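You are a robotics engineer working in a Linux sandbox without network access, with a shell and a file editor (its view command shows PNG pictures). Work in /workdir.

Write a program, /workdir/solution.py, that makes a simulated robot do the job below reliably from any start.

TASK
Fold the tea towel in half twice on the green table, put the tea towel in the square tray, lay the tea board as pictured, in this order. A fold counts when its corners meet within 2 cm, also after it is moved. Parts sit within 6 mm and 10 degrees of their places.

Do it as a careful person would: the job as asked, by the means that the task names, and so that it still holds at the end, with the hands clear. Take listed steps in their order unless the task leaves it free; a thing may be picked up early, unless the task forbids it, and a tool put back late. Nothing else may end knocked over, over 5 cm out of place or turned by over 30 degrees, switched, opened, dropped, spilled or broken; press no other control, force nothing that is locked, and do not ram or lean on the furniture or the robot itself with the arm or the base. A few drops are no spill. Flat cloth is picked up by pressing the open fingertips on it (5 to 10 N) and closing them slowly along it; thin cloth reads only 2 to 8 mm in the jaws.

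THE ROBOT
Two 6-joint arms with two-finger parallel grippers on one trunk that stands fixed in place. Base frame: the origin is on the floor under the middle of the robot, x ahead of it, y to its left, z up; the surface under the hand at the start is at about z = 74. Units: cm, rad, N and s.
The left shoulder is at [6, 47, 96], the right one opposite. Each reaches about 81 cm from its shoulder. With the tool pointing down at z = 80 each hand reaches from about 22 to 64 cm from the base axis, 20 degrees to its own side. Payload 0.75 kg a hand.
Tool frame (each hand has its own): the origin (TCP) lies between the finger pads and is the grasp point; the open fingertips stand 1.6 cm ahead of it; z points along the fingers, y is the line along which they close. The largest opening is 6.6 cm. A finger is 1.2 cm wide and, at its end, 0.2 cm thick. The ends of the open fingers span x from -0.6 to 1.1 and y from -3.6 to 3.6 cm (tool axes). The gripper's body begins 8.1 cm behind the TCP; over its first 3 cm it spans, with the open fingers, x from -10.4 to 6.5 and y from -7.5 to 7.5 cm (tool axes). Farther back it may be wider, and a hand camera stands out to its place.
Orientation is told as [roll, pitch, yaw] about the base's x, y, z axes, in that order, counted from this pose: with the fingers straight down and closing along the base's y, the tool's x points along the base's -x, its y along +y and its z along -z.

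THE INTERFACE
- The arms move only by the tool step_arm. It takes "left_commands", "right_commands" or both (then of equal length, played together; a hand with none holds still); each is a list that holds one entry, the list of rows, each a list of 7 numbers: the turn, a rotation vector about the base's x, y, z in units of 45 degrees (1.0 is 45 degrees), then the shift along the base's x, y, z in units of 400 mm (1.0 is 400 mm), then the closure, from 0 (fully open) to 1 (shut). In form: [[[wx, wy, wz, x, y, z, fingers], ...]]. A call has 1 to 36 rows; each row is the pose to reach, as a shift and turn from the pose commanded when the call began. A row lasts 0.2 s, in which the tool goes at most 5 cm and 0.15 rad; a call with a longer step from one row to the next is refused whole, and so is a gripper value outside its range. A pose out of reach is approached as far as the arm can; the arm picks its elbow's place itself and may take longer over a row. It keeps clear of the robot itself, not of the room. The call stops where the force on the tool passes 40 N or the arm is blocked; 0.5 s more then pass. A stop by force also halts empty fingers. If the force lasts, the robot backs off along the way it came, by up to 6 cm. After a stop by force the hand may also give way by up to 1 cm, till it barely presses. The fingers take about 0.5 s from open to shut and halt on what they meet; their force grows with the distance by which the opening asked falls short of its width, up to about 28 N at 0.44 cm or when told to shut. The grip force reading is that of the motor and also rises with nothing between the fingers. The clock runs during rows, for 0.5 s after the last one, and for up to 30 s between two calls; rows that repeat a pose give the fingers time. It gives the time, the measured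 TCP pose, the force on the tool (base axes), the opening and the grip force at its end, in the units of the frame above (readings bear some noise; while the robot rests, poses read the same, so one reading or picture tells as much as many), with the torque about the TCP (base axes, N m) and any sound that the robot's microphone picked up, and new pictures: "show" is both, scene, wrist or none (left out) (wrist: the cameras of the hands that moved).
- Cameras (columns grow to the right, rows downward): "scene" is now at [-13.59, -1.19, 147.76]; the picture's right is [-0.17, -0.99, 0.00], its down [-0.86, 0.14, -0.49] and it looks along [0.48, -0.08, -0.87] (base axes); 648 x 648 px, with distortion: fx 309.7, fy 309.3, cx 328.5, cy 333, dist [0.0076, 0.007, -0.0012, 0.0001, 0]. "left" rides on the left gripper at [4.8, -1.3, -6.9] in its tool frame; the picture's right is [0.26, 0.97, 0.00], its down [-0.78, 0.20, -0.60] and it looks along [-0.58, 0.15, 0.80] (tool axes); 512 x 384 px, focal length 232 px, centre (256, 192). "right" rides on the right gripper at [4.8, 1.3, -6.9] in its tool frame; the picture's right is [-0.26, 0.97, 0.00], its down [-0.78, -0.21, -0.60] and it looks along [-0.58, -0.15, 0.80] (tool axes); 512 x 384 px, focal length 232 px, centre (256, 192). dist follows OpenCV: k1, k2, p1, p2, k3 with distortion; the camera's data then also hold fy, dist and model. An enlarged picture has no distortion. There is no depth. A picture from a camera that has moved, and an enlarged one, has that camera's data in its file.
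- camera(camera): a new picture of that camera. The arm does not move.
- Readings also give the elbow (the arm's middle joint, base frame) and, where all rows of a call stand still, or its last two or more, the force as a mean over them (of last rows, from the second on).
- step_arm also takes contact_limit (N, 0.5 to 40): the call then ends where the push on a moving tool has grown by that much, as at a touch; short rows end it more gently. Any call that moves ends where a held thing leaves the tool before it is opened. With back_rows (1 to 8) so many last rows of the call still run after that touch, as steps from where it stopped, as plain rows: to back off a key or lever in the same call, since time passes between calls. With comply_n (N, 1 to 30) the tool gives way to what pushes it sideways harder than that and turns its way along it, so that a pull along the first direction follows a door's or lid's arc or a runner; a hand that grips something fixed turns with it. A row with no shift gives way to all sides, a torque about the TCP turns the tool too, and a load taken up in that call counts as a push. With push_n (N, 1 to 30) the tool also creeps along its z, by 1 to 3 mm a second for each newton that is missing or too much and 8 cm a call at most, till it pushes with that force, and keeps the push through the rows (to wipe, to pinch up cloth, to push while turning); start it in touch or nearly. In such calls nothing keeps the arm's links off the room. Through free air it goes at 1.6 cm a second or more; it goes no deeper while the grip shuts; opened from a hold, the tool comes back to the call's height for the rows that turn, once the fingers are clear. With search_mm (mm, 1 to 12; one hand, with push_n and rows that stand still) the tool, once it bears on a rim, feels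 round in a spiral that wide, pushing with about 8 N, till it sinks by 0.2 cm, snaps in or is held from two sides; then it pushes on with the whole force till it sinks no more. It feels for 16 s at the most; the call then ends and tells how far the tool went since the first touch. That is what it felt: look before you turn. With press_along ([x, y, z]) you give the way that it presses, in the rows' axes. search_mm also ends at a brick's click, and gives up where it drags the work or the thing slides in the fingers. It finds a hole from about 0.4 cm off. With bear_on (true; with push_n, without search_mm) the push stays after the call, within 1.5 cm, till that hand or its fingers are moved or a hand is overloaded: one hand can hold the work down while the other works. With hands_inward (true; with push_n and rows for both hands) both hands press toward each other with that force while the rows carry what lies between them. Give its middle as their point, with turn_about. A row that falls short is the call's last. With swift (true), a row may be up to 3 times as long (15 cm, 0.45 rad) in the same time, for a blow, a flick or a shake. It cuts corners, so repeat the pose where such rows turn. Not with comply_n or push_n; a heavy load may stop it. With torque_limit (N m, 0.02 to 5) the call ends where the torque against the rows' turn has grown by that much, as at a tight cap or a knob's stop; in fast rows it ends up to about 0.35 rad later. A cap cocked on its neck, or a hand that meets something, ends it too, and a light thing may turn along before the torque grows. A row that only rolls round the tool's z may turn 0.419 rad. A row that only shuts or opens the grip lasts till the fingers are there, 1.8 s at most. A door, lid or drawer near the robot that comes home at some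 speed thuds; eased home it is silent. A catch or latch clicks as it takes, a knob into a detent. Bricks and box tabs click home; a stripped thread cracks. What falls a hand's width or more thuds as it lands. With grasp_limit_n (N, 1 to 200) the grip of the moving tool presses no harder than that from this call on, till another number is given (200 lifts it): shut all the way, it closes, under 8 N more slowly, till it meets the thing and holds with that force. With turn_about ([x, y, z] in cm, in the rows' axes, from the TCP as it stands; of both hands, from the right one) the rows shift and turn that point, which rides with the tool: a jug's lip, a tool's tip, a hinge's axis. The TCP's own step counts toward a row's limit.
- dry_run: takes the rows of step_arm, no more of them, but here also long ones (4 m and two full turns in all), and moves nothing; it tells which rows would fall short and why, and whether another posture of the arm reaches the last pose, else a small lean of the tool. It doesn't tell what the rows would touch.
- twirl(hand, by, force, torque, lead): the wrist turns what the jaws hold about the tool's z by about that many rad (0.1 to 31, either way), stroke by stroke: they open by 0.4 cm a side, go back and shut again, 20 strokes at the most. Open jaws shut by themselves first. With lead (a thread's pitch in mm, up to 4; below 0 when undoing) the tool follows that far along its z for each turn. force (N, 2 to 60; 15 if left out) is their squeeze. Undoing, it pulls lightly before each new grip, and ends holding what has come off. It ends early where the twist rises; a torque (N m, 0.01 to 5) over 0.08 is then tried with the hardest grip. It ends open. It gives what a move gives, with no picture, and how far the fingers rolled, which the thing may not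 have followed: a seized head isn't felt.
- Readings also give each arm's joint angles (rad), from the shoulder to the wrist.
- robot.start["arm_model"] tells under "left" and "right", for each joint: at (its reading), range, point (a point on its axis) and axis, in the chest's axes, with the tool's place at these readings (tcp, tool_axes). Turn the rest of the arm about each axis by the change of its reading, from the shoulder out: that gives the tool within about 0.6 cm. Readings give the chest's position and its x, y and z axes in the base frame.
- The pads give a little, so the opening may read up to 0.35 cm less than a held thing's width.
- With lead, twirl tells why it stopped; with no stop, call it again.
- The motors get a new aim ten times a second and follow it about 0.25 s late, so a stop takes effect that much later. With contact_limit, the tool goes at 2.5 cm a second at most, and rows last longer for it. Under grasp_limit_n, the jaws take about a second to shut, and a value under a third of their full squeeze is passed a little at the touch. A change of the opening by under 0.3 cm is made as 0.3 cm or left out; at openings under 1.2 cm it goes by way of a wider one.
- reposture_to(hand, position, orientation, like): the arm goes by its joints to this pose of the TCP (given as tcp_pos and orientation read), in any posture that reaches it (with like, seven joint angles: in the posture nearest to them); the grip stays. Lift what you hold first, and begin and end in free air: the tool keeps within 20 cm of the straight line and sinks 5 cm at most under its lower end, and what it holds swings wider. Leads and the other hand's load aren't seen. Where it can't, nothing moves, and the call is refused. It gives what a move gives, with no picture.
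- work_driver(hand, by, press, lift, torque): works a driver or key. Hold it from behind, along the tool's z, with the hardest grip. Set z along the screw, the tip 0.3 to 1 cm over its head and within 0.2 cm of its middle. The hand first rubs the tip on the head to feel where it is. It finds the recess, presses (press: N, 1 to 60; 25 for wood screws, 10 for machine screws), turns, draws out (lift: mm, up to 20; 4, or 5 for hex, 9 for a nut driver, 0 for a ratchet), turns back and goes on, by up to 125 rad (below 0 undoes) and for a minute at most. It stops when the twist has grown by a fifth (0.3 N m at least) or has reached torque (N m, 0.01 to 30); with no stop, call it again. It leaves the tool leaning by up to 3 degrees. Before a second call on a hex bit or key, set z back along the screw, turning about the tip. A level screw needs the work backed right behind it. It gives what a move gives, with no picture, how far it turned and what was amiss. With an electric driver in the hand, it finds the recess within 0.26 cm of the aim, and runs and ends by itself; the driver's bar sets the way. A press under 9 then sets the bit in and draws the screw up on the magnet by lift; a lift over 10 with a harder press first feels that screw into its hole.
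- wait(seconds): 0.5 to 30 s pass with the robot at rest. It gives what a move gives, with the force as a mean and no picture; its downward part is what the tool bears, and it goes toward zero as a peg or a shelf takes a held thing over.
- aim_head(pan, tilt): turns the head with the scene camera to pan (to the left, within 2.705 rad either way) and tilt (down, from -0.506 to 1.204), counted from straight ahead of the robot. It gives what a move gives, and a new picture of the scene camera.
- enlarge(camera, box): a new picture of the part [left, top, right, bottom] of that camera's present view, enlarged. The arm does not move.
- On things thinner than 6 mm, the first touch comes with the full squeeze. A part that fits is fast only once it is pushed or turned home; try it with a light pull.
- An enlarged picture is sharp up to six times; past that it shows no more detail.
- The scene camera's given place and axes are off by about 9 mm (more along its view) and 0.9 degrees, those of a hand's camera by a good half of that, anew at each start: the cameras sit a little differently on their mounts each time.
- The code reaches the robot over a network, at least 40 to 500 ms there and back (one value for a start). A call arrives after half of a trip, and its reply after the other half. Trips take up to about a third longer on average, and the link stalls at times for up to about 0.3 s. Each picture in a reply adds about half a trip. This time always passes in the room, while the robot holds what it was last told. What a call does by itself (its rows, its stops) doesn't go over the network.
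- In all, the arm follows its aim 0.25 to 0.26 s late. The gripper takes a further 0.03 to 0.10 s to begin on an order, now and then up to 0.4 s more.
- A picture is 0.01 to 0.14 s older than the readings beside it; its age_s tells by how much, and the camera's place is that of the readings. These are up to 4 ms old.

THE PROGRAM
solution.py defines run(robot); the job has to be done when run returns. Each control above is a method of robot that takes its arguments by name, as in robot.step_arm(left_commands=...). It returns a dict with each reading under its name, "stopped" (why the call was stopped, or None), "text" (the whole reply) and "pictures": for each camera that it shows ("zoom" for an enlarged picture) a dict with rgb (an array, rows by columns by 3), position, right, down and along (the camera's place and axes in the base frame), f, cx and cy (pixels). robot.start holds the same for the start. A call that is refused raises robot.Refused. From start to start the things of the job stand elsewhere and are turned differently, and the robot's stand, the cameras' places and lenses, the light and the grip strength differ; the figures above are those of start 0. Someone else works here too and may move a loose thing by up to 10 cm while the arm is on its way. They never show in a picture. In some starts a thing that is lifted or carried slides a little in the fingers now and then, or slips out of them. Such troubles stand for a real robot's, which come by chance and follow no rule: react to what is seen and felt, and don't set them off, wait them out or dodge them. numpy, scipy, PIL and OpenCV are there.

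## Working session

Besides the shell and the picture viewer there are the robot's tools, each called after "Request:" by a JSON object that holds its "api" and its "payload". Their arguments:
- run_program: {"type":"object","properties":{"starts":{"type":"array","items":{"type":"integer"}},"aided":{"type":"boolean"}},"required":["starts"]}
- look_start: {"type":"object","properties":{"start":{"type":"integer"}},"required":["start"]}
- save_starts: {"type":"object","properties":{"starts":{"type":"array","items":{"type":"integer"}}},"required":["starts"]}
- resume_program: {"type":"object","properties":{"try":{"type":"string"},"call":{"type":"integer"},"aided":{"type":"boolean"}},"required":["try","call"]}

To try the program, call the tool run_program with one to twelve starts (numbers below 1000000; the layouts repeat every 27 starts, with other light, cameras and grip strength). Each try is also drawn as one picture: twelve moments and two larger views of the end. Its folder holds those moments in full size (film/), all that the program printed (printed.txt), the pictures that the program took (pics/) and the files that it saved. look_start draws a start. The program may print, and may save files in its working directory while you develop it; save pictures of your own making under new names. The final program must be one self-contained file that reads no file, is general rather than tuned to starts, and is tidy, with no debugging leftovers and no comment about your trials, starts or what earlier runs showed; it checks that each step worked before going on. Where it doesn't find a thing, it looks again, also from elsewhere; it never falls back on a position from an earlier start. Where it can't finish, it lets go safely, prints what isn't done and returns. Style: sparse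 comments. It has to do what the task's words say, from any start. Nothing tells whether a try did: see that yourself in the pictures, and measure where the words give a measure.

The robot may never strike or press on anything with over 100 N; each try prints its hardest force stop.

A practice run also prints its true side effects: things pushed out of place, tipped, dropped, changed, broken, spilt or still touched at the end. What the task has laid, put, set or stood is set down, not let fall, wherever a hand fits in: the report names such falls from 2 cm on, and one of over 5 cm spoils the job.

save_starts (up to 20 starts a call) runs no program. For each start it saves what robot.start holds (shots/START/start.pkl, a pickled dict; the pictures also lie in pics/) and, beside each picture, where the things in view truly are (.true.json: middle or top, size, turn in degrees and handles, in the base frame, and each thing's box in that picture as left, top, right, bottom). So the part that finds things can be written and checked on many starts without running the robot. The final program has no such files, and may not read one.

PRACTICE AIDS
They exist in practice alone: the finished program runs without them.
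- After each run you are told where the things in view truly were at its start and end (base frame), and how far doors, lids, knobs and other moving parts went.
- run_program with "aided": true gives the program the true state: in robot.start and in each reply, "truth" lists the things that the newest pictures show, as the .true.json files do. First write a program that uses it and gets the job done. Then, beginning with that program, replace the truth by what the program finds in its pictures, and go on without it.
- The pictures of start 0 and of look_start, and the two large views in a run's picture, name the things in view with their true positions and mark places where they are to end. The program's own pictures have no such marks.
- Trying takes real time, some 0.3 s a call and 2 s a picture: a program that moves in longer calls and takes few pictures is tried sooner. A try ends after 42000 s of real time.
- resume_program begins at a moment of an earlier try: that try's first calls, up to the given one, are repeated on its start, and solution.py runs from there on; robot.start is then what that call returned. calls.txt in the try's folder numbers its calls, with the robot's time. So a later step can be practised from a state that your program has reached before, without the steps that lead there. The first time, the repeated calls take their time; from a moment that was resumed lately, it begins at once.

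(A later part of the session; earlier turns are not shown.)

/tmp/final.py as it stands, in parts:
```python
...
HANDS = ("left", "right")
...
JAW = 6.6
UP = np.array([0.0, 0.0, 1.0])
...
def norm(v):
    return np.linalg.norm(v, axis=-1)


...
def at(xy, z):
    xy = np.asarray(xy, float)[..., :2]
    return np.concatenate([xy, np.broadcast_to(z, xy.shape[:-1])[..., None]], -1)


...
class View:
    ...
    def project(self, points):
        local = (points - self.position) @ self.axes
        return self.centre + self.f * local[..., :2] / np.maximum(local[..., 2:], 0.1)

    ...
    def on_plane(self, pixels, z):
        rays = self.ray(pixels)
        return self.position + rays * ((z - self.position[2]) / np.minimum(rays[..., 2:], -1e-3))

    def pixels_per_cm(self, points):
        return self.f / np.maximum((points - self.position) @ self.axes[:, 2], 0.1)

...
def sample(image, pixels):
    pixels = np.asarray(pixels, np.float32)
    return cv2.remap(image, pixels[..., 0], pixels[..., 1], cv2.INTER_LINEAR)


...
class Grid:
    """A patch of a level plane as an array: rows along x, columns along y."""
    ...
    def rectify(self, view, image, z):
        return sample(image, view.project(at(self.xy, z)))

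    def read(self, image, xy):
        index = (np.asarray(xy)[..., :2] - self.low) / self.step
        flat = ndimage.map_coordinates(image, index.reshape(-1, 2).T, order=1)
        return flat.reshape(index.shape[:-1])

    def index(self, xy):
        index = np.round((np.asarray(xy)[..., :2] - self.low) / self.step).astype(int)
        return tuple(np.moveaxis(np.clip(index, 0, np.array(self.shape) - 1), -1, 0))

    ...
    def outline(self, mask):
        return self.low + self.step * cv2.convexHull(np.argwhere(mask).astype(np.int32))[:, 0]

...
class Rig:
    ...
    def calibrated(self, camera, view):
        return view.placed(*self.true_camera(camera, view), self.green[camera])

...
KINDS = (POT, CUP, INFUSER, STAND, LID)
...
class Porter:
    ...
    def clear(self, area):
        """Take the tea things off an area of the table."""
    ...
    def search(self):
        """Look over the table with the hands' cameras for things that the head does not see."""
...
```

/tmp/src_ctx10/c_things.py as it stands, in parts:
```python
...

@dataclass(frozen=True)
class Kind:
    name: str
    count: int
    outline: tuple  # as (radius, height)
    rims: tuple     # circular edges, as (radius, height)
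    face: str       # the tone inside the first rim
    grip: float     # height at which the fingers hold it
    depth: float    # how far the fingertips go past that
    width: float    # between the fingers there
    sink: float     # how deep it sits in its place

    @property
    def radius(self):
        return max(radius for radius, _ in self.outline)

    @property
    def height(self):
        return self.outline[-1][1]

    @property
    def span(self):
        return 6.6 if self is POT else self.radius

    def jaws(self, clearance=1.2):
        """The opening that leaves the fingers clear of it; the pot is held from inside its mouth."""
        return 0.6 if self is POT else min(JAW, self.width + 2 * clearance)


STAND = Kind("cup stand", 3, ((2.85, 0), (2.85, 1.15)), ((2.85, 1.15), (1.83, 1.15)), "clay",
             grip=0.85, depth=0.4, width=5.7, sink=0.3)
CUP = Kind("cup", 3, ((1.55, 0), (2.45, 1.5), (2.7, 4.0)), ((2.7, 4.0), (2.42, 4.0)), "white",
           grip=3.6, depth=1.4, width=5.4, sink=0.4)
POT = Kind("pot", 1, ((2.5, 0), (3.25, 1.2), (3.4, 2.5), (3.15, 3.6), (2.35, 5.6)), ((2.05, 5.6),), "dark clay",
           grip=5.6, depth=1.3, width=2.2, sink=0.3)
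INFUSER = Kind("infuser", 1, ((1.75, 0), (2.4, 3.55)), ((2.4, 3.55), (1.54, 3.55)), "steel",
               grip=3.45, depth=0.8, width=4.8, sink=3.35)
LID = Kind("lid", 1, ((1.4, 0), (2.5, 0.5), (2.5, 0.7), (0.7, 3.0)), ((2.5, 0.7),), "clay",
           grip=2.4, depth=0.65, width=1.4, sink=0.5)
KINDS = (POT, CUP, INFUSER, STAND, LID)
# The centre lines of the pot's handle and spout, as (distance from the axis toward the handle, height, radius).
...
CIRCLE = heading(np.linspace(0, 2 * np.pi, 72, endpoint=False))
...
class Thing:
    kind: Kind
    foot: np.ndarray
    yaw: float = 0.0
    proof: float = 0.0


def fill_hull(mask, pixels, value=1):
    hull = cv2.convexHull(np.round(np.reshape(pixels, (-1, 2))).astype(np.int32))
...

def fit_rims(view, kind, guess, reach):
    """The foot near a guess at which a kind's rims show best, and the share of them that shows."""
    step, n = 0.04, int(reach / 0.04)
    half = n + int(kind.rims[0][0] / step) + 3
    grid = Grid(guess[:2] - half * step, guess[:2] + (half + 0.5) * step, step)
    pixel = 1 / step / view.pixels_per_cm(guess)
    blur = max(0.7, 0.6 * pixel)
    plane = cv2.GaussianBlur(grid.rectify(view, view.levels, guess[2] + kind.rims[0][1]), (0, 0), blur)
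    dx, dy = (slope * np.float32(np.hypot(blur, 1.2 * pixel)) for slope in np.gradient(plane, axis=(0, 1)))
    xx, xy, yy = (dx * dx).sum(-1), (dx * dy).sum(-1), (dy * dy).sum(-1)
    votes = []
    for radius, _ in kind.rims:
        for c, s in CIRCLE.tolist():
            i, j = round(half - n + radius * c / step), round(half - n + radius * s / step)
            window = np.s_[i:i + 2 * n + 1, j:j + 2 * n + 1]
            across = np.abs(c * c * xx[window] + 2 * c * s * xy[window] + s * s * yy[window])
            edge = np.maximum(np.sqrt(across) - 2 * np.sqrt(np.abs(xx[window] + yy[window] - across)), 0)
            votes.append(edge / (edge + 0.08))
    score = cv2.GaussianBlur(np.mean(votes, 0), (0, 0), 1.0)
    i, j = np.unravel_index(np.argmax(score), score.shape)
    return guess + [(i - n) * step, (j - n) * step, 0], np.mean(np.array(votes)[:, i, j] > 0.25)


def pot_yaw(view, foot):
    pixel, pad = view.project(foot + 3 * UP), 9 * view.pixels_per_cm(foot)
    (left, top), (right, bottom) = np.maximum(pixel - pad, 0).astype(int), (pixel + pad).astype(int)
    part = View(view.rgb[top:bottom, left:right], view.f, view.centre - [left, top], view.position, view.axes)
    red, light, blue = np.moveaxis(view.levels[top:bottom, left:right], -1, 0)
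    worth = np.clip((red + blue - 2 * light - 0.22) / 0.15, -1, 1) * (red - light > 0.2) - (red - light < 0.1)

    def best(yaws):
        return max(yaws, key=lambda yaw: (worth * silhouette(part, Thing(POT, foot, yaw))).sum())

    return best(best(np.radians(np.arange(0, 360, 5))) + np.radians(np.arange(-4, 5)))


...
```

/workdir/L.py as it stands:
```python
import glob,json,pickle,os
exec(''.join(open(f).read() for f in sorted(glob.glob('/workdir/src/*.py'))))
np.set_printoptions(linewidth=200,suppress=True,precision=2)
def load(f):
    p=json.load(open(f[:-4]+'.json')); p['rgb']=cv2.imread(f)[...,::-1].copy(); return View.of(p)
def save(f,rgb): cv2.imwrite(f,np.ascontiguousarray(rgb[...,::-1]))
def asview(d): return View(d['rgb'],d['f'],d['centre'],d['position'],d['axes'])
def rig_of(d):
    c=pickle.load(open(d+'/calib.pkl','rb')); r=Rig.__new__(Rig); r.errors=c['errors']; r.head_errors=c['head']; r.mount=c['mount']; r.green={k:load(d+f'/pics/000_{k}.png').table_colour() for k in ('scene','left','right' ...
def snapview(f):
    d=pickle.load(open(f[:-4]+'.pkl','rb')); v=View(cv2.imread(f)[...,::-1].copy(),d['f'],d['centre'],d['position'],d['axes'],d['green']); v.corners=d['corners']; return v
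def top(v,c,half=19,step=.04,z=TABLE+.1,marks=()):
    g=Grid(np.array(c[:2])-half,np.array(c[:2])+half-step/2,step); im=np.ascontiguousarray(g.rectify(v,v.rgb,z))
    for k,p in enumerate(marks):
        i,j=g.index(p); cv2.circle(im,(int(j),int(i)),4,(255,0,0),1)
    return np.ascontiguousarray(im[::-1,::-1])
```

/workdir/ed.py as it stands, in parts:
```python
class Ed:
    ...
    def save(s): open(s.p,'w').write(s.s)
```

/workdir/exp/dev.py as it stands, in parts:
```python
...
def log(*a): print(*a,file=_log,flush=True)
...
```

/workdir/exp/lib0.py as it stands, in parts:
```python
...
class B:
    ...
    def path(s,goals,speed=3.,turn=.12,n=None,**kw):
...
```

```bash
cd /workdir; sed -n 1,60p runs/012_start10/log.txt | cut -c1-200; cat exp/e7.py | cut -c1-220
```

```text
adjust [ 38.78 -36.5   -0.03] ['s', 'l', 'r'] [0.32 0.19 0.16]
adjust [ 39.59 -36.    -0.02] ['s', 'l', 'r', 'l', 'r'] [0.32 0.39 0.5  0.37 0.39]
adjust [ 39.6  -36.07  -0.02] ['s', 'l', 'r', 'l', 'r', 'l', 'r'] [0.32 0.89 0.95 0.57 0.53 0.44 0.58]
adjust [ 39.57 -36.04  -0.02] ['s', 'l', 'r', 'l', 'r', 'l', 'r', 'l', 'r'] [0.32 0.68 0.88 0.54 0.58 1.   0.59 0.88 0.38]
adjust [ 39.56 -36.04  -0.02] ['s', 'l', 'r', 'l', 'r', 'l', 'r', 'l', 'r', 'l', 'r'] [0.32 0.65 0.95 0.58 0.74 0.7  0.71 1.27 0.4  0.97 1.  ]
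scene [ 39.56 -36.04  -0.02] [59.21 23.12  1.41] [('pot', array([ 60.52, -44.76]), np.float64(1.0)), ('cup stand', array([28.96, 29.56]), np.float64(1.0)), ('cup stand', array([31.64, 12.8 ]), np.floa
#22 t=50.4 rt=93 handle hover [ 63.18 -48.7   83.64] right [ 62.85 -48.89  83.81] [-0.14 -0.07 -0.98] F [3.6, -0.5, 3.4] open 2.9 0.1
#24 t=53.3 rt=98 at [ 63.68 -49.44  77.71] right [ 63.95 -49.32  78.  ] [-0.12 -0.09 -0.98] F [-13.9, 0.3, 3.2] open 2.9 0.1
before {'centre': [60.8, -44.8, 76.8], 'yaw': -56.0, 'tilt': 0, 'foot_top_z': [74.0, 79.6]}
#26 t=55.4 rt=102 shut right [ 64.16 -49.36  77.99] [-0.12 -0.1  -0.98] F [-2.5, 0.2, 2.9] open 0.73 33.1
shut {'centre': [61.0, -44.8, 76.8], 'yaw': -52.0, 'tilt': 1, 'foot_top_z': [73.9, 79.8]}
#29 t=58.0 rt=109 up right [ 64.16 -49.41  79.9 ] [-0.12 -0.1  -0.98] F [9.9, 0.5, -3.8] open 0.73 32.9
up {'centre': [61.1, -44.8, 78.8], 'yaw': -53.0, 'tilt': 1, 'foot_top_z': [75.8, 81.7]}
#32 t=65.1 rt=125 waited right [ 64.28 -49.46  80.22] [-0.12 -0.1  -0.98] F [5.9, -0.9, -4.4] open 0.73 33.2
waited {'centre': [61.2, -44.8, 79.0], 'yaw': -53.0, 'tilt': 1, 'foot_top_z': [76.1, 81.9]}
#35 t=68.2 rt=133 down right [ 64.09 -49.34  78.02] [-0.12 -0.09 -0.98] F [-17.1, -0.4, 2.4] open 0.73 33.2
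after {'centre': [61.0, -44.6, 76.8], 'yaw': -53.0, 'tilt': 0, 'foot_top_z': [74.0, 79.6]}
#44 t=84.1 rt=161 wall0 hover [ 60.75 -44.68  85.26] right [ 60.05 -44.84  84.81] [ 0.38 -0.04 -0.14] F [-12.7, 0.5, 0.8] open 2.05 0.1
#46 t=87.2 rt=166 at [ 61.04 -42.46  79.69] right [ 61.02 -42.31  79.64] [ 0.38 -0.05 -0.13] F [-5.9, -0.1, 1.5] open 2.05 0.0
before {'centre': [61.0, -44.6, 76.8], 'yaw': -53.0, 'tilt': 0, 'foot_top_z': [74.0, 79.6]}
#48 t=89.2 rt=170 shut right [ 61.04 -42.25  79.44] [ 0.38 -0.05 -0.13] F [3.0, -1.5, 3.4] open 0.26 32.5
shut {'centre': [60.8, -44.5, 77.0], 'yaw': -58.0, 'tilt': 4, 'foot_top_z': [73.8, 80.1]}
#51 t=91.9 rt=178 up right [ 60.91 -42.33  81.34] [ 0.38 -0.04 -0.13] F [-1.8, -0.9, -6.4] open 0.26 32.6
up {'centre': [60.7, -44.6, 78.9], 'yaw': -58.0, 'tilt': 4, 'foot_top_z': [75.7, 82.1]}
#54 t=99.1 rt=193 waited right [ 61.07 -42.33  81.74] [ 0.38 -0.05 -0.13] F [2.9, -1.1, -5.1] open 0.26 33.2
waited {'centre': [60.9, -44.6, 79.3], 'yaw': -58.0, 'tilt': 4, 'foot_top_z': [76.1, 82.5]}
#57 t=102.2 rt=200 down right [ 60.98 -42.24  79.41] [ 0.38 -0.04 -0.13] F [-0.7, -0.1, 4.4] open 0.26 32.9
after {'centre': [60.8, -44.5, 76.8], 'yaw': -57.0, 'tilt': 0, 'foot_top_z': [74.0, 79.6]}
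#66 t=117.4 rt=225 wall0.6 hover [ 57.52 -42.8   84.27] right [ 57.23 -42.86  84.46] [ 0.03 -0.7  -0.57] F [1.3, 0.6, 0.8] open 2.01 0.1
#68 t=120.5 rt=230 at [ 61.37 -42.52  79.68] right [ 61.54 -42.51  80.01] [ 0.05 -0.7  -0.54] F [-9.1, -0.6, 5.4] open 2.01 0.1
before {'centre': [60.8, -44.5, 76.8], 'yaw': -57.0, 'tilt': 0, 'foot_top_z': [74.0, 79.6]}
#70 t=122.5 rt=234 shut right [ 61.62 -42.49  79.92] [ 0.05 -0.7  -0.55] F [-4.9, 0.6, 3.9] open 0.43 32.7
shut {'centre': [61.2, -44.4, 76.9], 'yaw': -51.0, 'tilt': 3, 'foot_top_z': [73.8, 80.1]}
#73 t=125.2 rt=242 up right [ 61.52 -42.56  81.49] [ 0.06 -0.69 -0.55] F [0.7, 1.1, -6.8] open 0.43 32.8
up {'centre': [61.1, -44.4, 78.5], 'yaw': -51.0, 'tilt': 3, 'foot_top_z': [75.4, 81.6]}
#76 t=132.4 rt=256 waited right [ 61.66 -42.56  81.79] [ 0.06 -0.7  -0.55] F [3.6, 1.4, -6.5] open 0.43 33.2
waited {'centre': [61.2, -44.4, 78.8], 'yaw': -51.0, 'tilt': 3, 'foot_top_z': [75.7, 82.0]}
#79 t=135.4 rt=263 down right [ 61.61 -42.45  79.95] [ 0.05 -0.7  -0.55] F [-9.7, -0.7, 4.3] open 0.43 33.2
after {'centre': [61.2, -44.3, 76.8], 'yaw': -51.0, 'tilt': 0, 'foot_top_z': [74.0, 79.6]}
#88 t=150.8 rt=289 inside hover [ 59.63 -44.37  85.77] right [ 59.17 -44.62  85.71] [ 0.01 -0.2   0.04] F [-5.1, -0.6, 2.1] open 1.25 0.1
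#90 t=153.8 rt=294 at [ 60.82 -44.32  79.89] right [ 60.81 -44.26  80.01] [ 0.01 -0.2   0.04] F [-11.7, -0.6, 2.5] open 1.25 0.0
before {'centre': [61.2, -44.3, 76.8], 'yaw': -51.0, 'tilt': 0, 'foot_top_z': [74.0, 79.6]}
#92 t=161.2 rt=305 shut right [ 60.85 -44.24  80.01] [ 0.01 -0.2   0.04] F [1.4, 0.3, 0.0] open 2.24 0.1
shut {'centre': [61.1, -44.2, 76.8], 'yaw': -52.0, 'tilt': 0, 'foot_top_z': [74.0, 79.7]}
#95 t=163.8 rt=313 up right [ 60.89 -44.32  81.84] [ 0.01 -0.2   0.04] F [1.9, 0.6, -6.2] open 2.24 0.2
up {'centre': [61.1, -44.3, 78.6], 'yaw': -52.0, 'tilt': 0, 'foot_top_z': [75.8, 81.5]}
#98 t=170.9 rt=328 waited right [ 61.03 -44.3   82.16] [ 0.01 -0.21  0.04] F [3.0, 0.7, -4.4] open 2.24 0.1
waited {'centre': [61.3, -44.3, 79.0], 'yaw': -52.0, 'tilt': 1, 'foot_top_z': [76.1, 81.8]}
#101 t=174.0 rt=336 down right [ 60.8  -44.16  80.07] [ 0.01 -0.2   0.05] F [-12.0, -0.1, 2.3] open 2.28 0.1
after {'centre': [61.3, -44.2, 76.8], 'yaw': -52.0, 'tilt': 0, 'foot_top_z': [74.0, 79.6]}
def run(robot):
    robot,rig,scene=begin(robot); P=Porter(rig,scene); h='right'
    pot=[t for t in scene.loose if t.kind is POT][0]
    def tp(tag):
        v=rig.look('scene',pot.foot+4*UP,9); log(tag,{k:v for k,v in robot.truth['small clay pot'].items() if k not in('name','box','size')})
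    def trial(tag,point,axes,depth,wide,shut,lim):
        pos=point+(depth-TIP)*axes[:,2]
        P.fly(h,pos-6*axes[:,2],axes,wide); say(rig,h,tag+' hover '+str(pos-6*axes[:,2]))
        rig.go(h,pos-3*axes[:,2],axes,speed=2); rig.go(h,pos,axes,speed=1); say(rig,h,'at '+str(pos)); tp('before')
        rig.go(h,opening=shut,grasp_limit_n=lim); say(rig,h,'shut'); tp('shut'); rig.look(h,pot.foot+4*UP,8)
        p=rig.position(h); rig.go(h,p+2*UP,speed=1); say(rig,h,'up'); tp('up'); rig.look(h,pot.foot+6*UP,8)
        rig.reading=robot.wait(seconds=5); say(rig,h,'waited'); tp('waited')
        rig.go(h,p+0.5*UP,speed=1); rig.go(h,p,speed=.5); say(rig,h,'down'); rig.go(h,opening=wide,rows=3); rig.go(h,pos-6*axes[:,2],speed=2); tp('after')
        rig.park([h]); scene.survey(); return [t for t in scene.loose if t.kind is POT][0]
    b=bearing(h,pot.foot)
    def along(yaw): return b+wrap(2*(yaw-b))/2
    y=along(pot.yaw); pot=trial('handle',pot.foot+at(5.5*heading(pot.yaw),4.7),tool(y,0.15,y),2.6,3.0,0.0,200)
    for beta,phi in ((0,1.4),(0.6,1.1)):
        phi=b+phi; s=np.radians(22); n=at(np.cos(s)*heading(phi),np.sin(s)); d=at(np.sin(s)*heading(phi),-np.cos(s)); t=at(heading(phi-np.pi/2),0.)
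        z=np.cos(beta)*d+np.sin(beta)*t
        pot=trial(f'wall{beta}',pot.foot+at(2.2*heading(phi),5.6),np.c_[np.cross(n,z),n,z],1.5,2.0,0.0,200)
    pot=trial('inside',pot.foot+5.6*UP,tool(b,0.2,b),1.3,1.3,6.0,200)
```

```bash
cd /workdir; cp -r src src_078; cat ed.py; cat > /tmp/p1.py <<'EOF'
import sys; sys.path.insert(0,'/workdir')
from ed import Ed
e=Ed('/workdir/src/c_things.py')
s=open('/workdir/src/c_things.py').read()
a=s.index('@dataclass(frozen=True)\nclass Kind'); b=s.index('KINDS = (')
s=s[:a]+'''@dataclass(frozen=True)
class Hold:
    height: float   # at which the fingers take a thing
    depth: float    # how far the fingertips go past that
    width: float    # between the fingers there

    def jaws(self, clearance=1.2):
        """The opening that leaves the fingers clear."""
        return 0.6 if self is POT_MOUTH else min(JAW, self.width + 2 * clearance)


POT_MOUTH, POT_WALL = Hold(5.6, 1.3, 2.2), Hold(5.6, 1.6, 0.75)


@dataclass(frozen=True)
class Kind:
    name: str
    count: int
    outline: tuple  # as (radius, height)
    rims: tuple     # circular edges, as (radius, height)
    face: str       # the tone inside the first rim
    usual: Hold
    sink: float     # how deep it sits in its place
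    play: float     # how far off that place it may sit

    @property
    def radius(self):
        return max(radius for radius, _ in self.outline)

    @property
    def height(self):
        return self.outline[-1][1]

    @property
    def span(self):
        return 6.6 if self is POT else self.radius

    @property
    def to_rim(self):
        return self.rims[0][1] * UP

    def hold(self, lean):
        """The fingers spread inside the pot's mouth; where they lean too far for that, they pinch its wall."""
        return POT_WALL if self is POT and lean > 0.45 else self.usual


STAND = Kind("cup stand", 3, ((2.85, 0), (2.85, 1.15)), ((2.85, 1.15), (1.83, 1.15)), "clay", Hold(0.85, 0.4, 5.7), 0.3, 0.33)
CUP = Kind("cup", 3, ((1.55, 0), (2.45, 1.5), (2.7, 4.0)), ((2.7, 4.0), (2.42, 4.0)), "white", Hold(3.6, 1.4, 5.4), 0.4, 0.4)
POT = Kind("pot", 1, ((2.5, 0), (3.25, 1.2), (3.4, 2.5), (3.15, 3.6), (2.35, 5.6)), ((2.05, 5.6),), "dark clay", POT_MOUTH, 0.3, 0.33)
INFUSER = Kind("infuser", 1, ((1.75, 0), (2.4, 3.55)), ((2.4, 3.55), (1.54, 3.55)), "steel", Hold(3.45, 0.8, 4.8), 3.35, 0.75)
LID = Kind("lid", 1, ((1.4, 0), (2.5, 0.5), (2.5, 0.7), (0.7, 3.0)), ((2.5, 0.7),), "clay", Hold(2.4, 0.65, 1.4), 0.5, 0.5)
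'''+s[b:]
s=s.replace('''    proof: float = 0.0

''','''    proof: float = 0.0
    tilt: float = 0.0

''',1)
a=s.index('def fit_rims'); b=s.index('def pot_yaw')
s=s[:a]+'''def edges(view, grid, centre):
    """The products of the picture's slopes on the level plane through a point."""
    pixel = 1 / grid.step / view.pixels_per_cm(centre)
    blur = max(0.7, 0.6 * pixel)
    plane = cv2.GaussianBlur(grid.rectify(view, view.levels, centre[2]), (0, 0), blur)
    dx, dy = (slope * np.float32(np.hypot(blur, 1.2 * pixel)) for slope in np.gradient(plane, axis=(0, 1)))
    return np.stack([dx * dx, dx * dy, dy * dy]).sum(-1)


def edge_votes(products, c, s):
    """How clearly edges show that run across the direction (c, s), from 0 to 1."""
    xx, xy, yy = products
    across = np.abs(c * c * xx + 2 * c * s * xy + s * s * yy)
    edge = np.maximum(np.sqrt(across) - 2 * np.sqrt(np.abs(xx + yy - across)), 0)
    return edge / (edge + 0.08)


def fit_rims(view, kind, guess, reach):
    """The foot near a guess at which a kind's rims show best, and the share of them that shows."""
    step, n = 0.04, int(reach / 0.04)
    half = n + int(kind.rims[0][0] / step) + 3
    products = edges(view, Grid(guess[:2] - half * step, guess[:2] + (half + 0.5) * step, step), guess + kind.to_rim)
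    votes = []
    for (radius, _), (c, s) in product(kind.rims, CIRCLE.tolist()):
        i, j = round(half - n + radius * c / step), round(half - n + radius * s / step)
        votes.append(edge_votes(products[:, i:i + 2 * n + 1, j:j + 2 * n + 1], c, s))
    score = cv2.GaussianBlur(np.mean(votes, 0), (0, 0), 1.0)
    i, j = np.unravel_index(np.argmax(score), score.shape)
    return guess + [(i - n) * step, (j - n) * step, 0], np.mean(np.array(votes)[:, i, j] > 0.25)


def fit_pose(view, kind, guess, reach):
    """Seen from close by, the rims also tell height and tilt: gives their centre, their slope and the share that shows."""
    sight = guess + kind.to_rim - view.position
    sight = sight / sight[2]
    level = [fit_rims(view, kind, guess + rise * sight, reach) for rise in np.arange(-1.2, 1.21, 0.15)]
    rims, normals = np.vstack([radius * CIRCLE for radius, _ in kind.rims]), np.tile(CIRCLE, (len(kind.rims), 1))
    steps = np.random.default_rng(0).standard_normal((12, 200, 5)) * [0.12, 0.12, 0.25, 0.08, 0.08]
    fits = []
    for foot, _ in sorted(level, key=lambda fit: -fit[1])[:4]:
        centre = foot + kind.to_rim
        grid = Grid(centre[:2] - 4.5, centre[:2] + 4.5, 0.03)
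        products, best = edges(view, grid, centre), np.zeros(5)
        for size, step in zip(np.geomspace(1, 0.08, len(steps)), steps):
            trials = best + size * step
            middles, slopes = centre + at(trials, 0.0) + trials[:, 2:3] * sight, trials[:, 3:]
            rises = slopes @ rims.T
            points = middles[:, None] + at(rims - rises[..., None] * slopes[:, None] / 2, rises)
            cells = (view.on_plane(view.project(points), centre[2])[..., :2] - grid.low) / grid.step
            votes = edge_votes([sample(image, cells[..., ::-1]) for image in products], *normals.T)
            good = np.argsort(0.3 * norm(slopes) ** 2 - votes.mean(1))[:8]
            best = trials[good].mean(0)
        fits.append((votes[good].mean(), middles[good].mean(0), best[3:], np.mean(votes[good] > 0.25)))
    return max(fits, key=lambda fit: fit[0])[1:]


'''+s[b:]
open('/workdir/src/c_things.py','w').write(s)
EOF
python3 /tmp/p1.py; grep -l "in_hand" runs/0[01]*/log.txt | head -20; grep -c . runs/013_start*/log.txt | head -20
```

```text
class Ed:
    def __init__(s,p): s.p=p; s.s=open(p).read()
    def rep(s,a,b):
        assert s.s.count(a)==1,(s.s.count(a),a); s.s=s.s.replace(a,b)
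    def block(s,start,end,new):
        i=s.s.index(start); j=s.s.index(end,i) if end else len(s.s); s.s=s.s[:i]+new+s.s[j:]
    def save(s): open(s.p,'w').write(s.s)
runs/010_start0/log.txt
runs/010_start10/log.txt
runs/010_start19/log.txt
runs/010_start4/log.txt
runs/013_start0/log.txt
runs/013_start10/log.txt
runs/013_start19/log.txt
runs/013_start4/log.txt
runs/013_start0/log.txt:185
runs/013_start10/log.txt:210
runs/013_start19/log.txt:233
runs/013_start4/log.txt:169
```

```bash
cd /workdir; cat > tp.py <<'EOF'
from L import *
import re,sys,time
KK={k.name:k for k in KINDS}
def vec(s): return np.array([float(x) for x in s.split()])
def cases(d):
    rig,c=rig_of(d)
    pics=[f for f in sorted(glob.glob(d+'/pics/*_zoom.png')) if json.load(open(f[:-4]+'.json'))['position'][2]<130][10:]
    rows=[]
    for l in open(d+'/log.txt'):
        m=re.search(r'(observe|in_hand) (.*?) exp \[(.*?)\] seen-exp (?:\[(.*?)\]|None) true-exp \[(.*?)\] tilt (\d+)',l)
        if m: rows.append((m[1],KK[m[2]],vec(m[3]),vec(m[4]) if m[4] else None,vec(m[5]),int(m[6])))
    k=0
    for f in pics:
        raw=load(f)
        for j in range(k,min(k+3,len(rows))):
            name,kind,exp,seen,true,tilt=rows[j]; ok=None
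            for h in HANDS:
                v=rig.calibrated(h,raw); e=norm(v.project(exp+kind.to_rim)-[256,192])
                if norm(raw.position-exp)<25 and e<60 and (ok is None or e<ok[0]): ok=(e,v,h)
            if ok: yield f,ok[1],rows[j]; k=j+1; break
if __name__=='__main__':
  for d in sys.argv[1:]:
    for f,v,(name,kind,exp,seen,true,tilt) in cases(d):
        t=time.time(); c,s,p=fit_pose(v,kind,exp,0.7 if name=='in_hand' else 1.0); e=c-kind.to_rim-exp-true
        print(f[5:16],f[-12:-9],name[:3],kind.name[:5],'dz %.2f'%true[2],'old',None if seen is None else (seen-true)[:2],'new',e,'tilt %d %.1f'%(tilt,np.degrees(norm(s))),'p %.2f'%p,'%.1fs'%(time.time()-t))
EOF
python3 tp.py runs/013_start0 runs/013_start19 2>&1 | head -70
```

```text
013_start0/ 033 obs cup s dz 0.00 old [0.08 0.  ] new [ 0.06 -0.01  0.02] tilt 0 0.3 p 1.00 0.3s
013_start0/ 042 in_ cup s dz -0.06 old [-0.04  0.11] new [-0.09  0.11  0.15] tilt 0 1.5 p 0.96 0.3s
013_start0/ 048 obs cup s dz 0.00 old [0.03 0.04] new [-0.01  0.06  0.05] tilt 0 7.2 p 0.96 0.3s
013_start0/ 055 obs cup s dz 0.00 old [0.14 0.08] new [0.13 0.04 0.02] tilt 0 0.2 p 0.89 0.3s
013_start0/ 063 in_ cup s dz -0.14 old [-0.01 -0.07] new [-0.04 -0.04  0.16] tilt 1 0.6 p 0.89 0.3s
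013_start0/ 070 obs cup s dz 0.00 old [-0.05 -0.04] new [-0.11  0.01  0.08] tilt 0 0.3 p 0.98 0.3s
013_start0/ 077 obs cup s dz 0.00 old [0.06 0.02] new [0.07 0.03 0.  ] tilt 0 0.8 p 1.00 0.3s
013_start0/ 088 obs cup s dz 0.00 old [0.04 0.08] new [0.02 0.08 0.03] tilt 0 0.5 p 0.99 0.3s
013_start0/ 092 obs cup s dz 0.00 old [0.08 0.04] new [0.08 0.03 0.03] tilt 0 0.3 p 1.00 0.3s
013_start0/ 100 in_ cup s dz -0.05 old [-0.07  0.02] new [-0.04  0.04  0.04] tilt 0 0.2 p 0.95 0.3s
013_start0/ 105 obs cup s dz 0.00 old [-0.03  0.07] new [-0.04  0.06  0.06] tilt 0 0.7 p 0.96 0.3s
013_start0/ 112 obs cup dz 0.00 old [-0.02  0.02] new [-0.01  0.03 -0.05] tilt 0 0.7 p 0.95 0.3s
013_start0/ 119 in_ cup dz -0.05 old [-0.1   0.04] new [-0.09  0.05 -0.02] tilt 0 2.3 p 0.91 0.3s
013_start0/ 125 obs cup dz 0.00 old [-0.09  0.  ] new [-0.07 -0.02 -0.06] tilt 0 0.3 p 0.93 0.3s
013_start0/ 132 obs cup dz 0.00 old [-0.02  0.06] new [ 0.05  0.03 -0.08] tilt 0 0.2 p 0.86 0.3s
013_start0/ 144 obs cup dz 0.00 old [-0.02  0.04] new [ 0.01  0.02 -0.06] tilt 0 0.2 p 0.86 0.3s
013_start0/ 148 obs cup dz 0.00 old [ 0.06 -0.04] new [ 0.08 -0.02 -0.04] tilt 0 0.1 p 0.86 0.3s
013_start0/ 156 in_ cup dz -0.05 old [-0.11  0.06] new [-0.04  0.05 -0.02] tilt 0 0.7 p 0.91 0.3s
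013_start0/ 161 obs cup dz 0.00 old [-0.07  0.  ] new [-0.04  0.02 -0.05] tilt 0 0.3 p 0.96 0.3s
013_start0/ 168 obs cup dz 0.00 old [0.08 0.1 ] new [ 0.13  0.07 -0.12] tilt 0 1.1 p 0.87 0.3s
013_start0/ 179 obs cup dz 0.00 old [-0.02  0.1 ] new [ 0.    0.06 -0.06] tilt 0 0.7 p 0.87 0.3s
013_start0/ 182 obs cup dz 0.00 old [0.06 0.02] new [ 0.06  0.05 -0.05] tilt 0 1.0 p 0.86 0.3s
013_start0/ 189 in_ cup dz 0.04 old [-0.08  0.04] new [-0.13  0.07 -0.04] tilt 1 2.7 p 0.90 0.3s
013_start0/ 195 obs cup dz 0.00 old [-0.03  0.05] new [-0.01  0.06 -0.05] tilt 0 0.6 p 0.98 0.3s
013_start0/ 201 obs pot dz 0.00 old [-0.3  0.2] new [-0.34  0.2   0.04] tilt 0 0.9 p 0.72 0.2s
013_start0/ 209 in_ pot dz -0.17 old [-0.16  0.41] new [-0.52  0.64  0.42] tilt 0 2.8 p 0.62 0.2s
013_start0/ 215 in_ infus dz -0.25 old [-0.07  0.07] new [ 2.93 -2.55 -0.82] tilt 3 5.7 p 0.28 0.3s
013_start0/ 236 obs infus dz -0.05 old [-0.09 -0.01] new [-0.08  0.01  0.05] tilt 0 0.3 p 0.96 0.3s
013_start0/ 242 obs lid dz 0.00 old [-0.02  0.12] new [-0.09  0.    0.24] tilt 0 0.5 p 1.00 0.2s
013_start0/ 248 in_ lid dz -0.08 old [-0.03  0.08] new [-0.09  0.07  0.3 ] tilt 2 1.7 p 0.57 0.2s
013_start0/ 254 obs lid dz -0.30 old [-0.11  0.03] new [-0.07  0.02  0.28] tilt 0 0.4 p 0.93 0.2s
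013_start19 032 obs cup s dz 0.00 old [ 0.17 -0.06] new [ 0.18 -0.04  0.04] tilt 0 0.7 p 0.98 0.3s
013_start19 040 in_ cup s dz 0.01 old [ 0.08 -0.03] new [ 0.05 -0.04  0.03] tilt 0 0.2 p 0.97 0.3s
013_start19 048 obs cup s dz 0.00 old [0.   0.02] new [-0.03  0.03  0.09] tilt 0 0.1 p 0.93 0.3s
013_start19 055 obs cup s dz 0.00 old [0.37 0.  ] new [0.32 0.02 0.12] tilt 0 0.3 p 1.00 0.3s
013_start19 069 obs cup s dz 0.00 old [0.29 0.02] new [0.24 0.08 0.21] tilt 0 0.9 p 1.00 0.3s
013_start19 073 obs cup s dz 0.00 old [0.21 0.06] new [ 0.19  0.08 -0.01] tilt 0 0.5 p 0.97 0.3s
013_start19 081 in_ cup s dz -0.08 old [0.08 0.08] new [0.07 0.07 0.12] tilt 1 0.5 p 0.90 0.3s
013_start19 092 obs cup s dz 0.00 old [0.02 0.05] new [-0.01  0.03  0.08] tilt 0 2.2 p 0.88 0.3s
013_start19 099 obs cup dz 0.00 old [ 0.25 -0.04] new [ 0.27 -0.02 -0.04] tilt 0 0.4 p 0.95 0.3s
013_start19 112 obs cup dz 0.00 old [ 0.15 -0.14] new [ 0.19 -0.07 -0.07] tilt 0 0.7 p 0.89 0.3s
013_start19 119 obs cup s dz 0.00 old [-0.05 -0.06] new [ 0.11 -0.09 -0.12] tilt 0 0.6 p 0.94 0.3s
013_start19 132 obs cup s dz 0.00 old [0.35 0.04] new [0.17 0.07 0.11] tilt 0 0.4 p 1.00 0.3s
013_start19 136 obs cup s dz 0.00 old [0.23 0.04] new [0.25 0.03 0.03] tilt 0 0.6 p 0.99 0.3s
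013_start19 143 in_ cup s dz -0.05 old [ 0.06 -0.01] new [0.04 0.06 0.14] tilt 0 0.1 p 0.96 0.3s
013_start19 149 obs cup s dz 0.00 old [ 0.04 -0.01] new [0.01 0.02 0.03] tilt 0 4.5 p 0.93 0.3s
013_start19 156 obs cup dz 0.00 old [0.19 0.02] new [ 0.23  0.06 -0.07] tilt 0 0.7 p 0.79 0.3s
013_start19 165 in_ cup dz 0.01 old [-0.01 -0.03] new [-0.   -0.02  0.03] tilt 1 0.4 p 0.90 0.3s
013_start19 172 obs cup dz 0.00 old [ 0.04 -0.04] new [ 0.04 -0.04 -0.02] tilt 0 0.4 p 0.97 0.3s
013_start19 179 obs cup dz 0.00 old [0.27 0.06] new [ 0.3   0.11 -0.04] tilt 0 0.4 p 0.91 0.3s
013_start19 187 in_ cup dz -0.07 old [-0.01 -0.07] new [ 0.03 -0.04  0.05] tilt 1 1.2 p 0.70 0.3s
013_start19 192 obs cup dz 0.00 old [ 0.02 -0.03] new [ 0.   -0.02  0.02] tilt 0 0.6 p 0.85 0.3s
013_start19 199 obs cup dz 0.00 old [0.33 0.  ] new [ 0.38 -0.04 -0.02] tilt 0 1.0 p 0.84 0.3s
013_start19 211 obs cup dz 0.00 old [0.33 0.04] new [0.33 0.08 0.12] tilt 0 1.2 p 0.91 0.3s
013_start19 214 obs cup dz 0.00 old [0.25 0.08] new [ 0.28  0.1  -0.09] tilt 0 0.2 p 0.89 0.3s
013_start19 221 in_ cup dz -0.04 old [-0.05  0.01] new [-0.02  0.01  0.02] tilt 0 0.4 p 0.86 0.3s
013_start19 226 obs cup dz 0.00 old [0.   0.05] new [ 0.01  0.05 -0.03] tilt 0 0.7 p 0.92 0.3s
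013_start19 232 obs pot dz 0.00 old None new [ 0.32 -2.15  0.87] tilt 0 4.7 p 0.50 0.2s
013_start19 239 obs pot dz 0.00 old [-0.23 -0.02] new [-0.25 -0.04  0.03] tilt 0 1.0 p 1.00 0.2s
013_start19 252 obs pot dz 0.00 old [0.09 0.06] new [-0.05 -0.02  0.09] tilt 0 0.6 p 0.92 0.2s
013_start19 266 obs pot dz 0.00 old [-0.07  0.06] new [-0.14  0.1   0.17] tilt 0 0.6 p 0.75 0.2s
013_start19 273 in_ pot dz -0.08 old [0.04 0.18] new [-0.17  0.37  0.35] tilt 1 2.0 p 0.56 0.2s
013_start19 278 obs pot dz 0.00 old [0.   0.18] new [-0.09  0.22  0.23] tilt 0 0.3 p 0.97 0.2s
013_start19 284 obs infus dz 0.00 old [-0.01 -0.1 ] new [ 0.2  -0.1  -0.12] tilt 0 0.2 p 0.95 0.3s
013_start19 295 in_ infus dz -0.15 old [-0.06  0.01] new [-0.   -0.07  0.11] tilt 1 0.9 p 0.95 0.3s
013_start19 303 obs infus dz -0.05 old [-0.1  -0.04] new [-0.08 -0.04  0.02] tilt 0 0.2 p 0.99 0.3s
013_start19 309 obs lid dz 0.00 old [0.13 0.08] new [0.06 0.05 0.21] tilt 0 0.4 p 1.00 0.2s
013_start19 316 in_ lid dz -0.04 old [ 0.06 -0.12] new [ 0.06 -0.11  0.17] tilt 0 3.2 p 0.64 0.2s
013_start19 322 obs lid dz -0.30 old [ 0.04 -0.06] new [ 0.02 -0.07  0.38] tilt 0 0.7 p 0.92 0.2s
```

```bash
cd /workdir; cat > tp2.py <<'EOF'
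from tp import *
ims=[]
for d in ['runs/013_start0','runs/013_start19','runs/013_start10','runs/013_start4']:
    for f,v,(name,kind,exp,seen,true,tilt) in cases(d):
        if kind in (POT,LID) and (name=='in_hand' or kind is POT and true[2]==0 and exp[2]>75):
            c,s,p=fit_pose(v,kind,exp,0.7); im=np.ascontiguousarray(np.clip(255*(v.rgb/255.)**0.6,0,255).astype(np.uint8))
            r=kind.rims[0][0]*CIRCLE[::3]
            for q in v.project(c+at(r,r@s)): cv2.circle(im,tuple(int(round(x)) for x in q),1,(0,255,0),-1)
            print(f,name,kind.name,true[2],c-kind.to_rim-exp-true,np.degrees(norm(s)),p); ims.append(cv2.resize(im,(400,300),interpolation=cv2.INTER_AREA))
ims=(ims+[ims[0]*0]*12)[:12]
save('pics/a.png',np.vstack([np.hstack(ims[k:k+4]) for k in (0,4,8)]))
EOF
python3 tp2.py
```

```text
runs/013_start0/pics/209_zoom.png in_hand pot -0.17 [-0.52  0.64  0.42] 2.8093459912640366 0.6197916666666666
runs/013_start0/pics/248_zoom.png in_hand lid -0.08 [-0.09  0.07  0.3 ] 1.7433235729538832 0.5746527777777778
runs/013_start19/pics/273_zoom.png in_hand pot -0.08 [-0.17  0.37  0.35] 2.0370293635884265 0.5625
runs/013_start19/pics/278_zoom.png observe pot 0.0 [-0.09  0.22  0.23] 0.3271423867361851 0.9722222222222222
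runs/013_start19/pics/316_zoom.png in_hand lid -0.04 [ 0.06 -0.11  0.17] 3.22136949901573 0.6388888888888888
runs/013_start10/pics/236_zoom.png in_hand pot -0.19 [-0.69 -0.22  0.85] 1.1823691164273358 0.5920138888888888
runs/013_start10/pics/242_zoom.png observe pot 0.0 [-0.29 -0.03  0.25] 0.8239754697829745 0.9618055555555556
runs/013_start10/pics/276_zoom.png in_hand lid -0.12 [0.04 0.08 0.22] 2.6578590431780804 0.6770833333333334
```

View /workdir/pics/a.png

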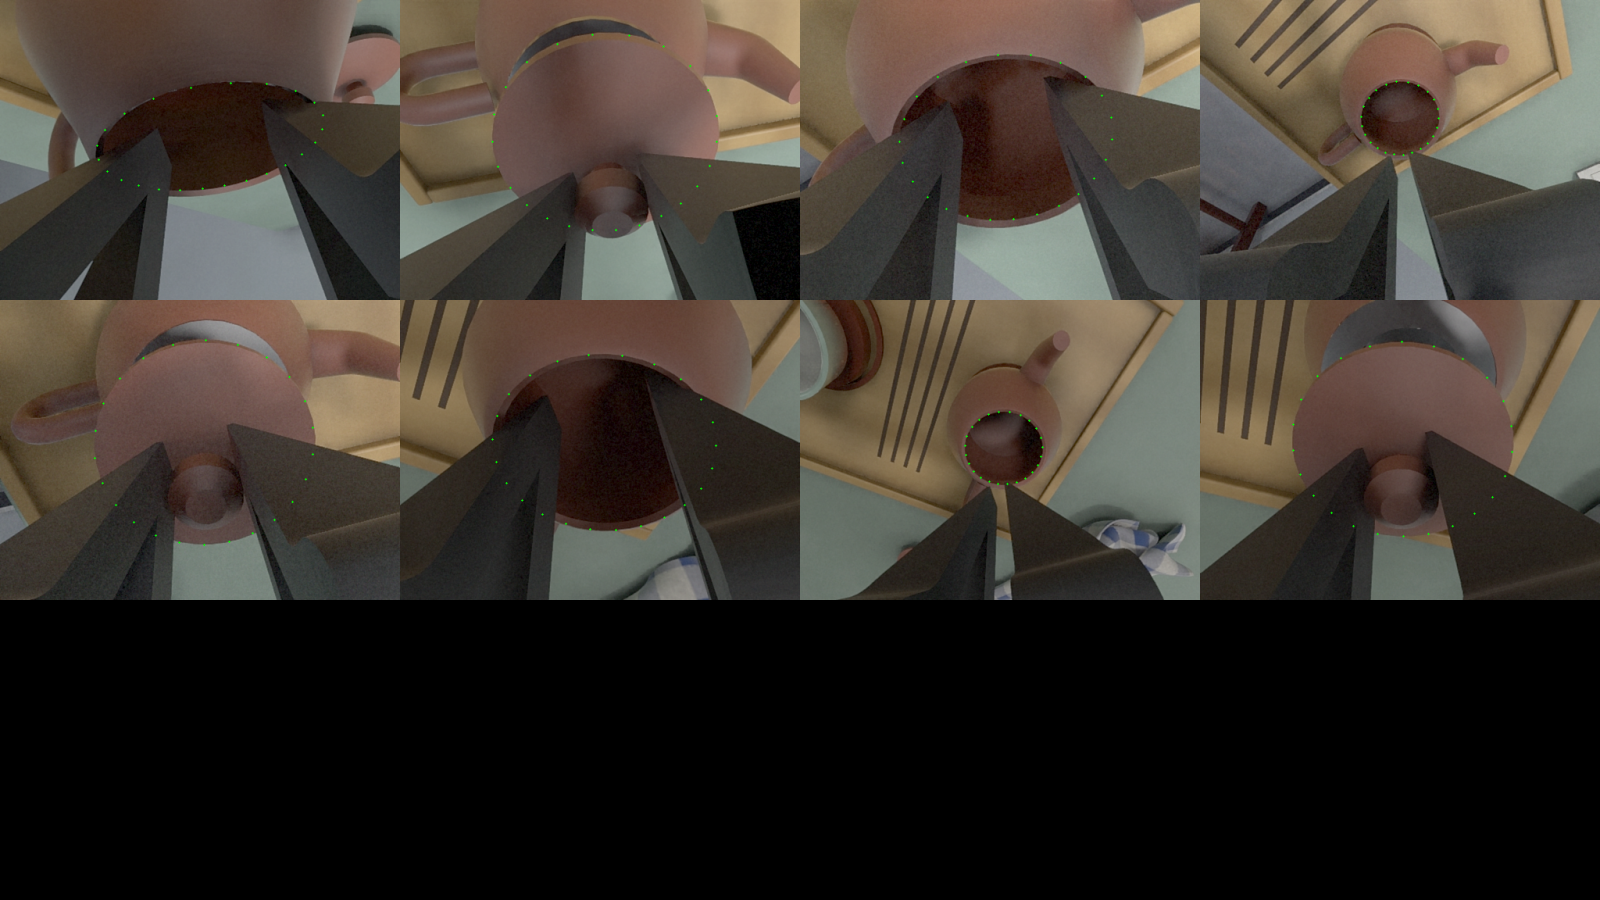

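```bash
cd /workdir; cat > tp3.py <<'EOF'
from tp import *
C=[(f,v,r) for d in ['runs/013_start0','runs/013_start19','runs/013_start10','runs/013_start4']+sorted(glob.glob('runs/078_start*'))[:12] for f,v,r in cases(d)]
def test(kind,rims):
    k=replace(kind,rims=rims); out={'observe':[],'in_hand':[]}
    for f,v,(name,kk,exp,seen,true,tilt) in C:
        if kk is kind and seen is not None and len(out[name])<14:
            c,s,p=fit_pose(v,k,exp,0.7); e=c-k.to_rim-exp-true
            if norm(e)<1.5: out[name].append([*e,np.degrees(norm(s))-tilt,p])
    for n,o in out.items(): o=np.array(o); print(kind.name,rims,n,len(o),'med',np.median(o,0),'mad',np.median(np.abs(o-np.median(o,0)),0), o[:,2] if n=='in_hand' else '')
for r in [((2.08,5.6),(2.28,5.6)),((2.08,5.6),(2.33,5.6)),((2.1,5.6),(2.3,5.6))]: test(POT,r)
for r in [((2.55,0.7),),((2.53,0.75),)]: test(LID,r)
test(STAND,((2.87,1.15),(1.84,1.15))); test(CUP,CUP.rims); test(INFUSER,INFUSER.rims)
EOF
python3 tp3.py
```

```text
Traceback (most recent call last):
  File "/workdir/tp3.py", line 10, in <module>
    for r in [((2.08,5.6),(2.28,5.6)),((2.08,5.6),(2.33,5.6)),((2.1,5.6),(2.3,5.6))]: test(POT,r)
                                                                                      ~~~~^^^^^^^
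  File "/workdir/tp3.py", line 7, in test
    c,s,p=fit_pose(v,k,exp,0.7); e=c-k.to_rim-exp-true
          ~~~~~~~~^^^^^^^^^^^^^
  File "<string>", line 782, in fit_pose
  File "<string>", line 773, in fit_rims
ValueError: setting an array element with a sequence. The requested array has an inhomogeneous shape after 1 dimensions. The detected shape was (144,) + inhomogeneous part.
```

```bash
cd /workdir; sed -i 's|half = n + int(kind.rims\[0\]\[0\] / step) + 3|half = n + int(max(kind.rims)[0] / step) + 3|' src/c_things.py; python3 tp3.py
```

```text
pot ((2.08, 5.6), (2.28, 5.6)) observe 14 med [ 0.22 -0.   -0.31  1.53  0.91] mad [0.19 0.16 0.12 0.87 0.07] 
pot ((2.08, 5.6), (2.28, 5.6)) in_hand 14 med [0.03 0.1  0.05 1.77 0.51] mad [0.08 0.12 0.12 0.72 0.04] [ 0.27 -0.11  0.04  0.07  0.13  0.35 -0.   -0.13  0.03 -0.16  0.09 -0.12  0.08  0.47]
pot ((2.08, 5.6), (2.33, 5.6)) observe 14 med [ 0.1  -0.06 -0.05  1.54  0.84] mad [0.17 0.13 0.16 0.9  0.06] 
pot ((2.08, 5.6), (2.33, 5.6)) in_hand 14 med [0.01 0.08 0.   1.52 0.48] mad [0.07 0.24 0.14 0.67 0.02] [ 0.23 -0.19 -0.1   0.15  0.14  0.28 -0.12 -0.25 -0.01 -0.08  0.02 -0.29  0.07  0.49]
pot ((2.1, 5.6), (2.3, 5.6)) observe 14 med [ 0.29 -0.   -0.38  1.56  0.91] mad [0.2  0.16 0.11 0.79 0.06] 
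pot ((2.1, 5.6), (2.3, 5.6)) in_hand 14 med [ 0.04  0.18 -0.01  1.52  0.51] mad [0.08 0.17 0.11 0.8  0.03] [ 0.11 -0.13 -0.15  0.03  0.09  0.29 -0.06 -0.2  -0.04 -0.06  0.02 -0.17  0.06  0.34]
lid ((2.55, 0.7),) observe 14 med [ 0.14  0.04 -0.03  0.37  1.  ] mad [0.07 0.06 0.04 0.29 0.  ] 
lid ((2.55, 0.7),) in_hand 11 med [0.11 0.01 0.02 3.01 0.64] mad [0.05 0.07 0.07 0.53 0.03] [ 0.16 -0.01  0.02  0.09  0.1   0.24  0.11 -0.   -0.04 -0.08 -0.01]
lid ((2.53, 0.75),) observe 14 med [0.11 0.04 0.02 0.36 1.  ] mad [0.08 0.04 0.04 0.2  0.  ] 
lid ((2.53, 0.75),) in_hand 11 med [0.07 0.03 0.06 2.91 0.64] mad [0.04 0.05 0.06 0.31 0.02] [ 0.15 -0.03  0.06  0.11  0.11  0.23  0.07  0.03 -0.   -0.05  0.01]
cup stand ((2.87, 1.15), (1.84, 1.15)) observe 14 med [ 0.09  0.05 -0.04  0.52  0.98] mad [0.09 0.03 0.03 0.25 0.02] 
cup stand ((2.87, 1.15), (1.84, 1.15)) in_hand 14 med [0.06 0.03 0.07 0.17 0.94] mad [0.03 0.04 0.04 0.38 0.02] [ 0.09  0.12 -0.01 -0.02  0.07  0.09  0.06  0.15  0.07  0.11  0.17  0.08 -0.04  0.02]
cup ((2.7, 4.0), (2.42, 4.0)) observe 14 med [ 0.05  0.02 -0.06  0.52  0.88] mad [0.06 0.04 0.01 0.18 0.04] 
cup ((2.7, 4.0), (2.42, 4.0)) in_hand 14 med [-0.    0.05  0.02  0.34  0.88] mad [0.06 0.04 0.04 0.27 0.02] [-0.02 -0.02 -0.04  0.03  0.05  0.02 -0.04  0.    0.54  0.09  0.17  0.02  0.04 -0.03]
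infuser ((2.4, 3.55), (1.54, 3.55)) observe 14 med [-0.02  0.02  0.03  0.29  0.94] mad [0.05 0.02 0.03 0.12 0.03] 
infuser ((2.4, 3.55), (1.54, 3.55)) in_hand 14 med [-0.03  0.02  0.05 -0.15  0.91] mad [0.03 0.04 0.05 0.23 0.04] [ 0.11  0.09  0.02 -0.   -0.    0.16  0.13  0.04  0.05  0.13  0.01 -0.02 -0.03  0.07]
```

```bash
cd /workdir; cat > tp4.py <<'EOF'
from tp import *
C=[(f,v,r) for d in ['runs/013_start0','runs/013_start19','runs/013_start10','runs/013_start4','runs/010_start0','runs/010_start19','runs/010_start10','runs/010_start4'] for f,v,r in cases(d)]
R=np.arange(1.96,2.45,0.03); print(R)
for f,v,(name,kk,exp,seen,true,tilt) in C:
    if kk is POT and seen is not None and name=='observe':
        g=exp+true; print(f[5:16],f[-12:-9],np.array([fit_rims(v,replace(POT,rims=((r,5.6),)),g,0.4)[1] for r in R]))
for f,v,(name,kk,exp,seen,true,tilt) in C:
    if kk is CUP and name=='in_hand':
        c,s,p=fit_pose(v,kk,exp,0.7); e=c-kk.to_rim-exp-true
        if abs(e[2])>.15: print(f,e,s,p,true,tilt,seen)
EOF
python3 tp4.py | cut -c1-170 | head -24
```

```text
[1.96 1.99 2.02 2.05 2.08 2.11 2.14 2.17 2.2  2.23 2.26 2.29 2.32 2.35 2.38 2.41 2.44]
013_start0/ 201 [0.57 0.68 0.69 0.69 0.68 0.68 0.68 0.67 0.67 0.62 0.62 0.6  0.54 0.54 0.51 0.49 0.44]
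013_start19 239 [0.93 1.   1.   0.97 0.96 0.94 0.92 0.82 0.81 0.85 0.81 0.82 0.82 0.61 0.6  0.54 0.49]
013_start19 252 [0.72 0.9  0.92 0.92 0.92 0.89 0.89 0.89 0.76 0.81 0.79 0.82 0.78 0.75 0.67 0.58 0.49]
013_start19 266 [0.61 0.67 0.69 0.71 0.75 0.74 0.74 0.69 0.76 0.72 0.72 0.71 0.6  0.54 0.53 0.53 0.49]
013_start19 278 [0.83 0.83 0.81 0.96 0.96 0.97 0.96 0.96 0.89 0.78 0.71 0.71 0.72 0.56 0.54 0.47 0.49]
013_start10 229 [0.76 0.83 0.89 0.94 0.96 0.96 0.96 0.96 0.85 0.83 0.81 0.82 0.74 0.56 0.47 0.53 0.51]
013_start10 242 [0.68 0.83 0.92 0.97 0.97 0.96 0.96 0.96 0.93 0.86 0.9  0.89 0.71 0.67 0.56 0.58 0.46]
runs/013_start10/pics/155_zoom.png [-0.31  0.15  0.54] [ 0.2  -0.04] 0.8272569444444444 [ 0.31 -0.07 -0.4 ] 10 [-0.08  0.08  0.  ]
runs/013_start10/pics/216_zoom.png [-0.08 -0.15  0.17] [0.02 0.01] 0.5746527777777778 [ 0.06 -0.1  -0.1 ] 1 [-0.04 -0.2   0.  ]
```

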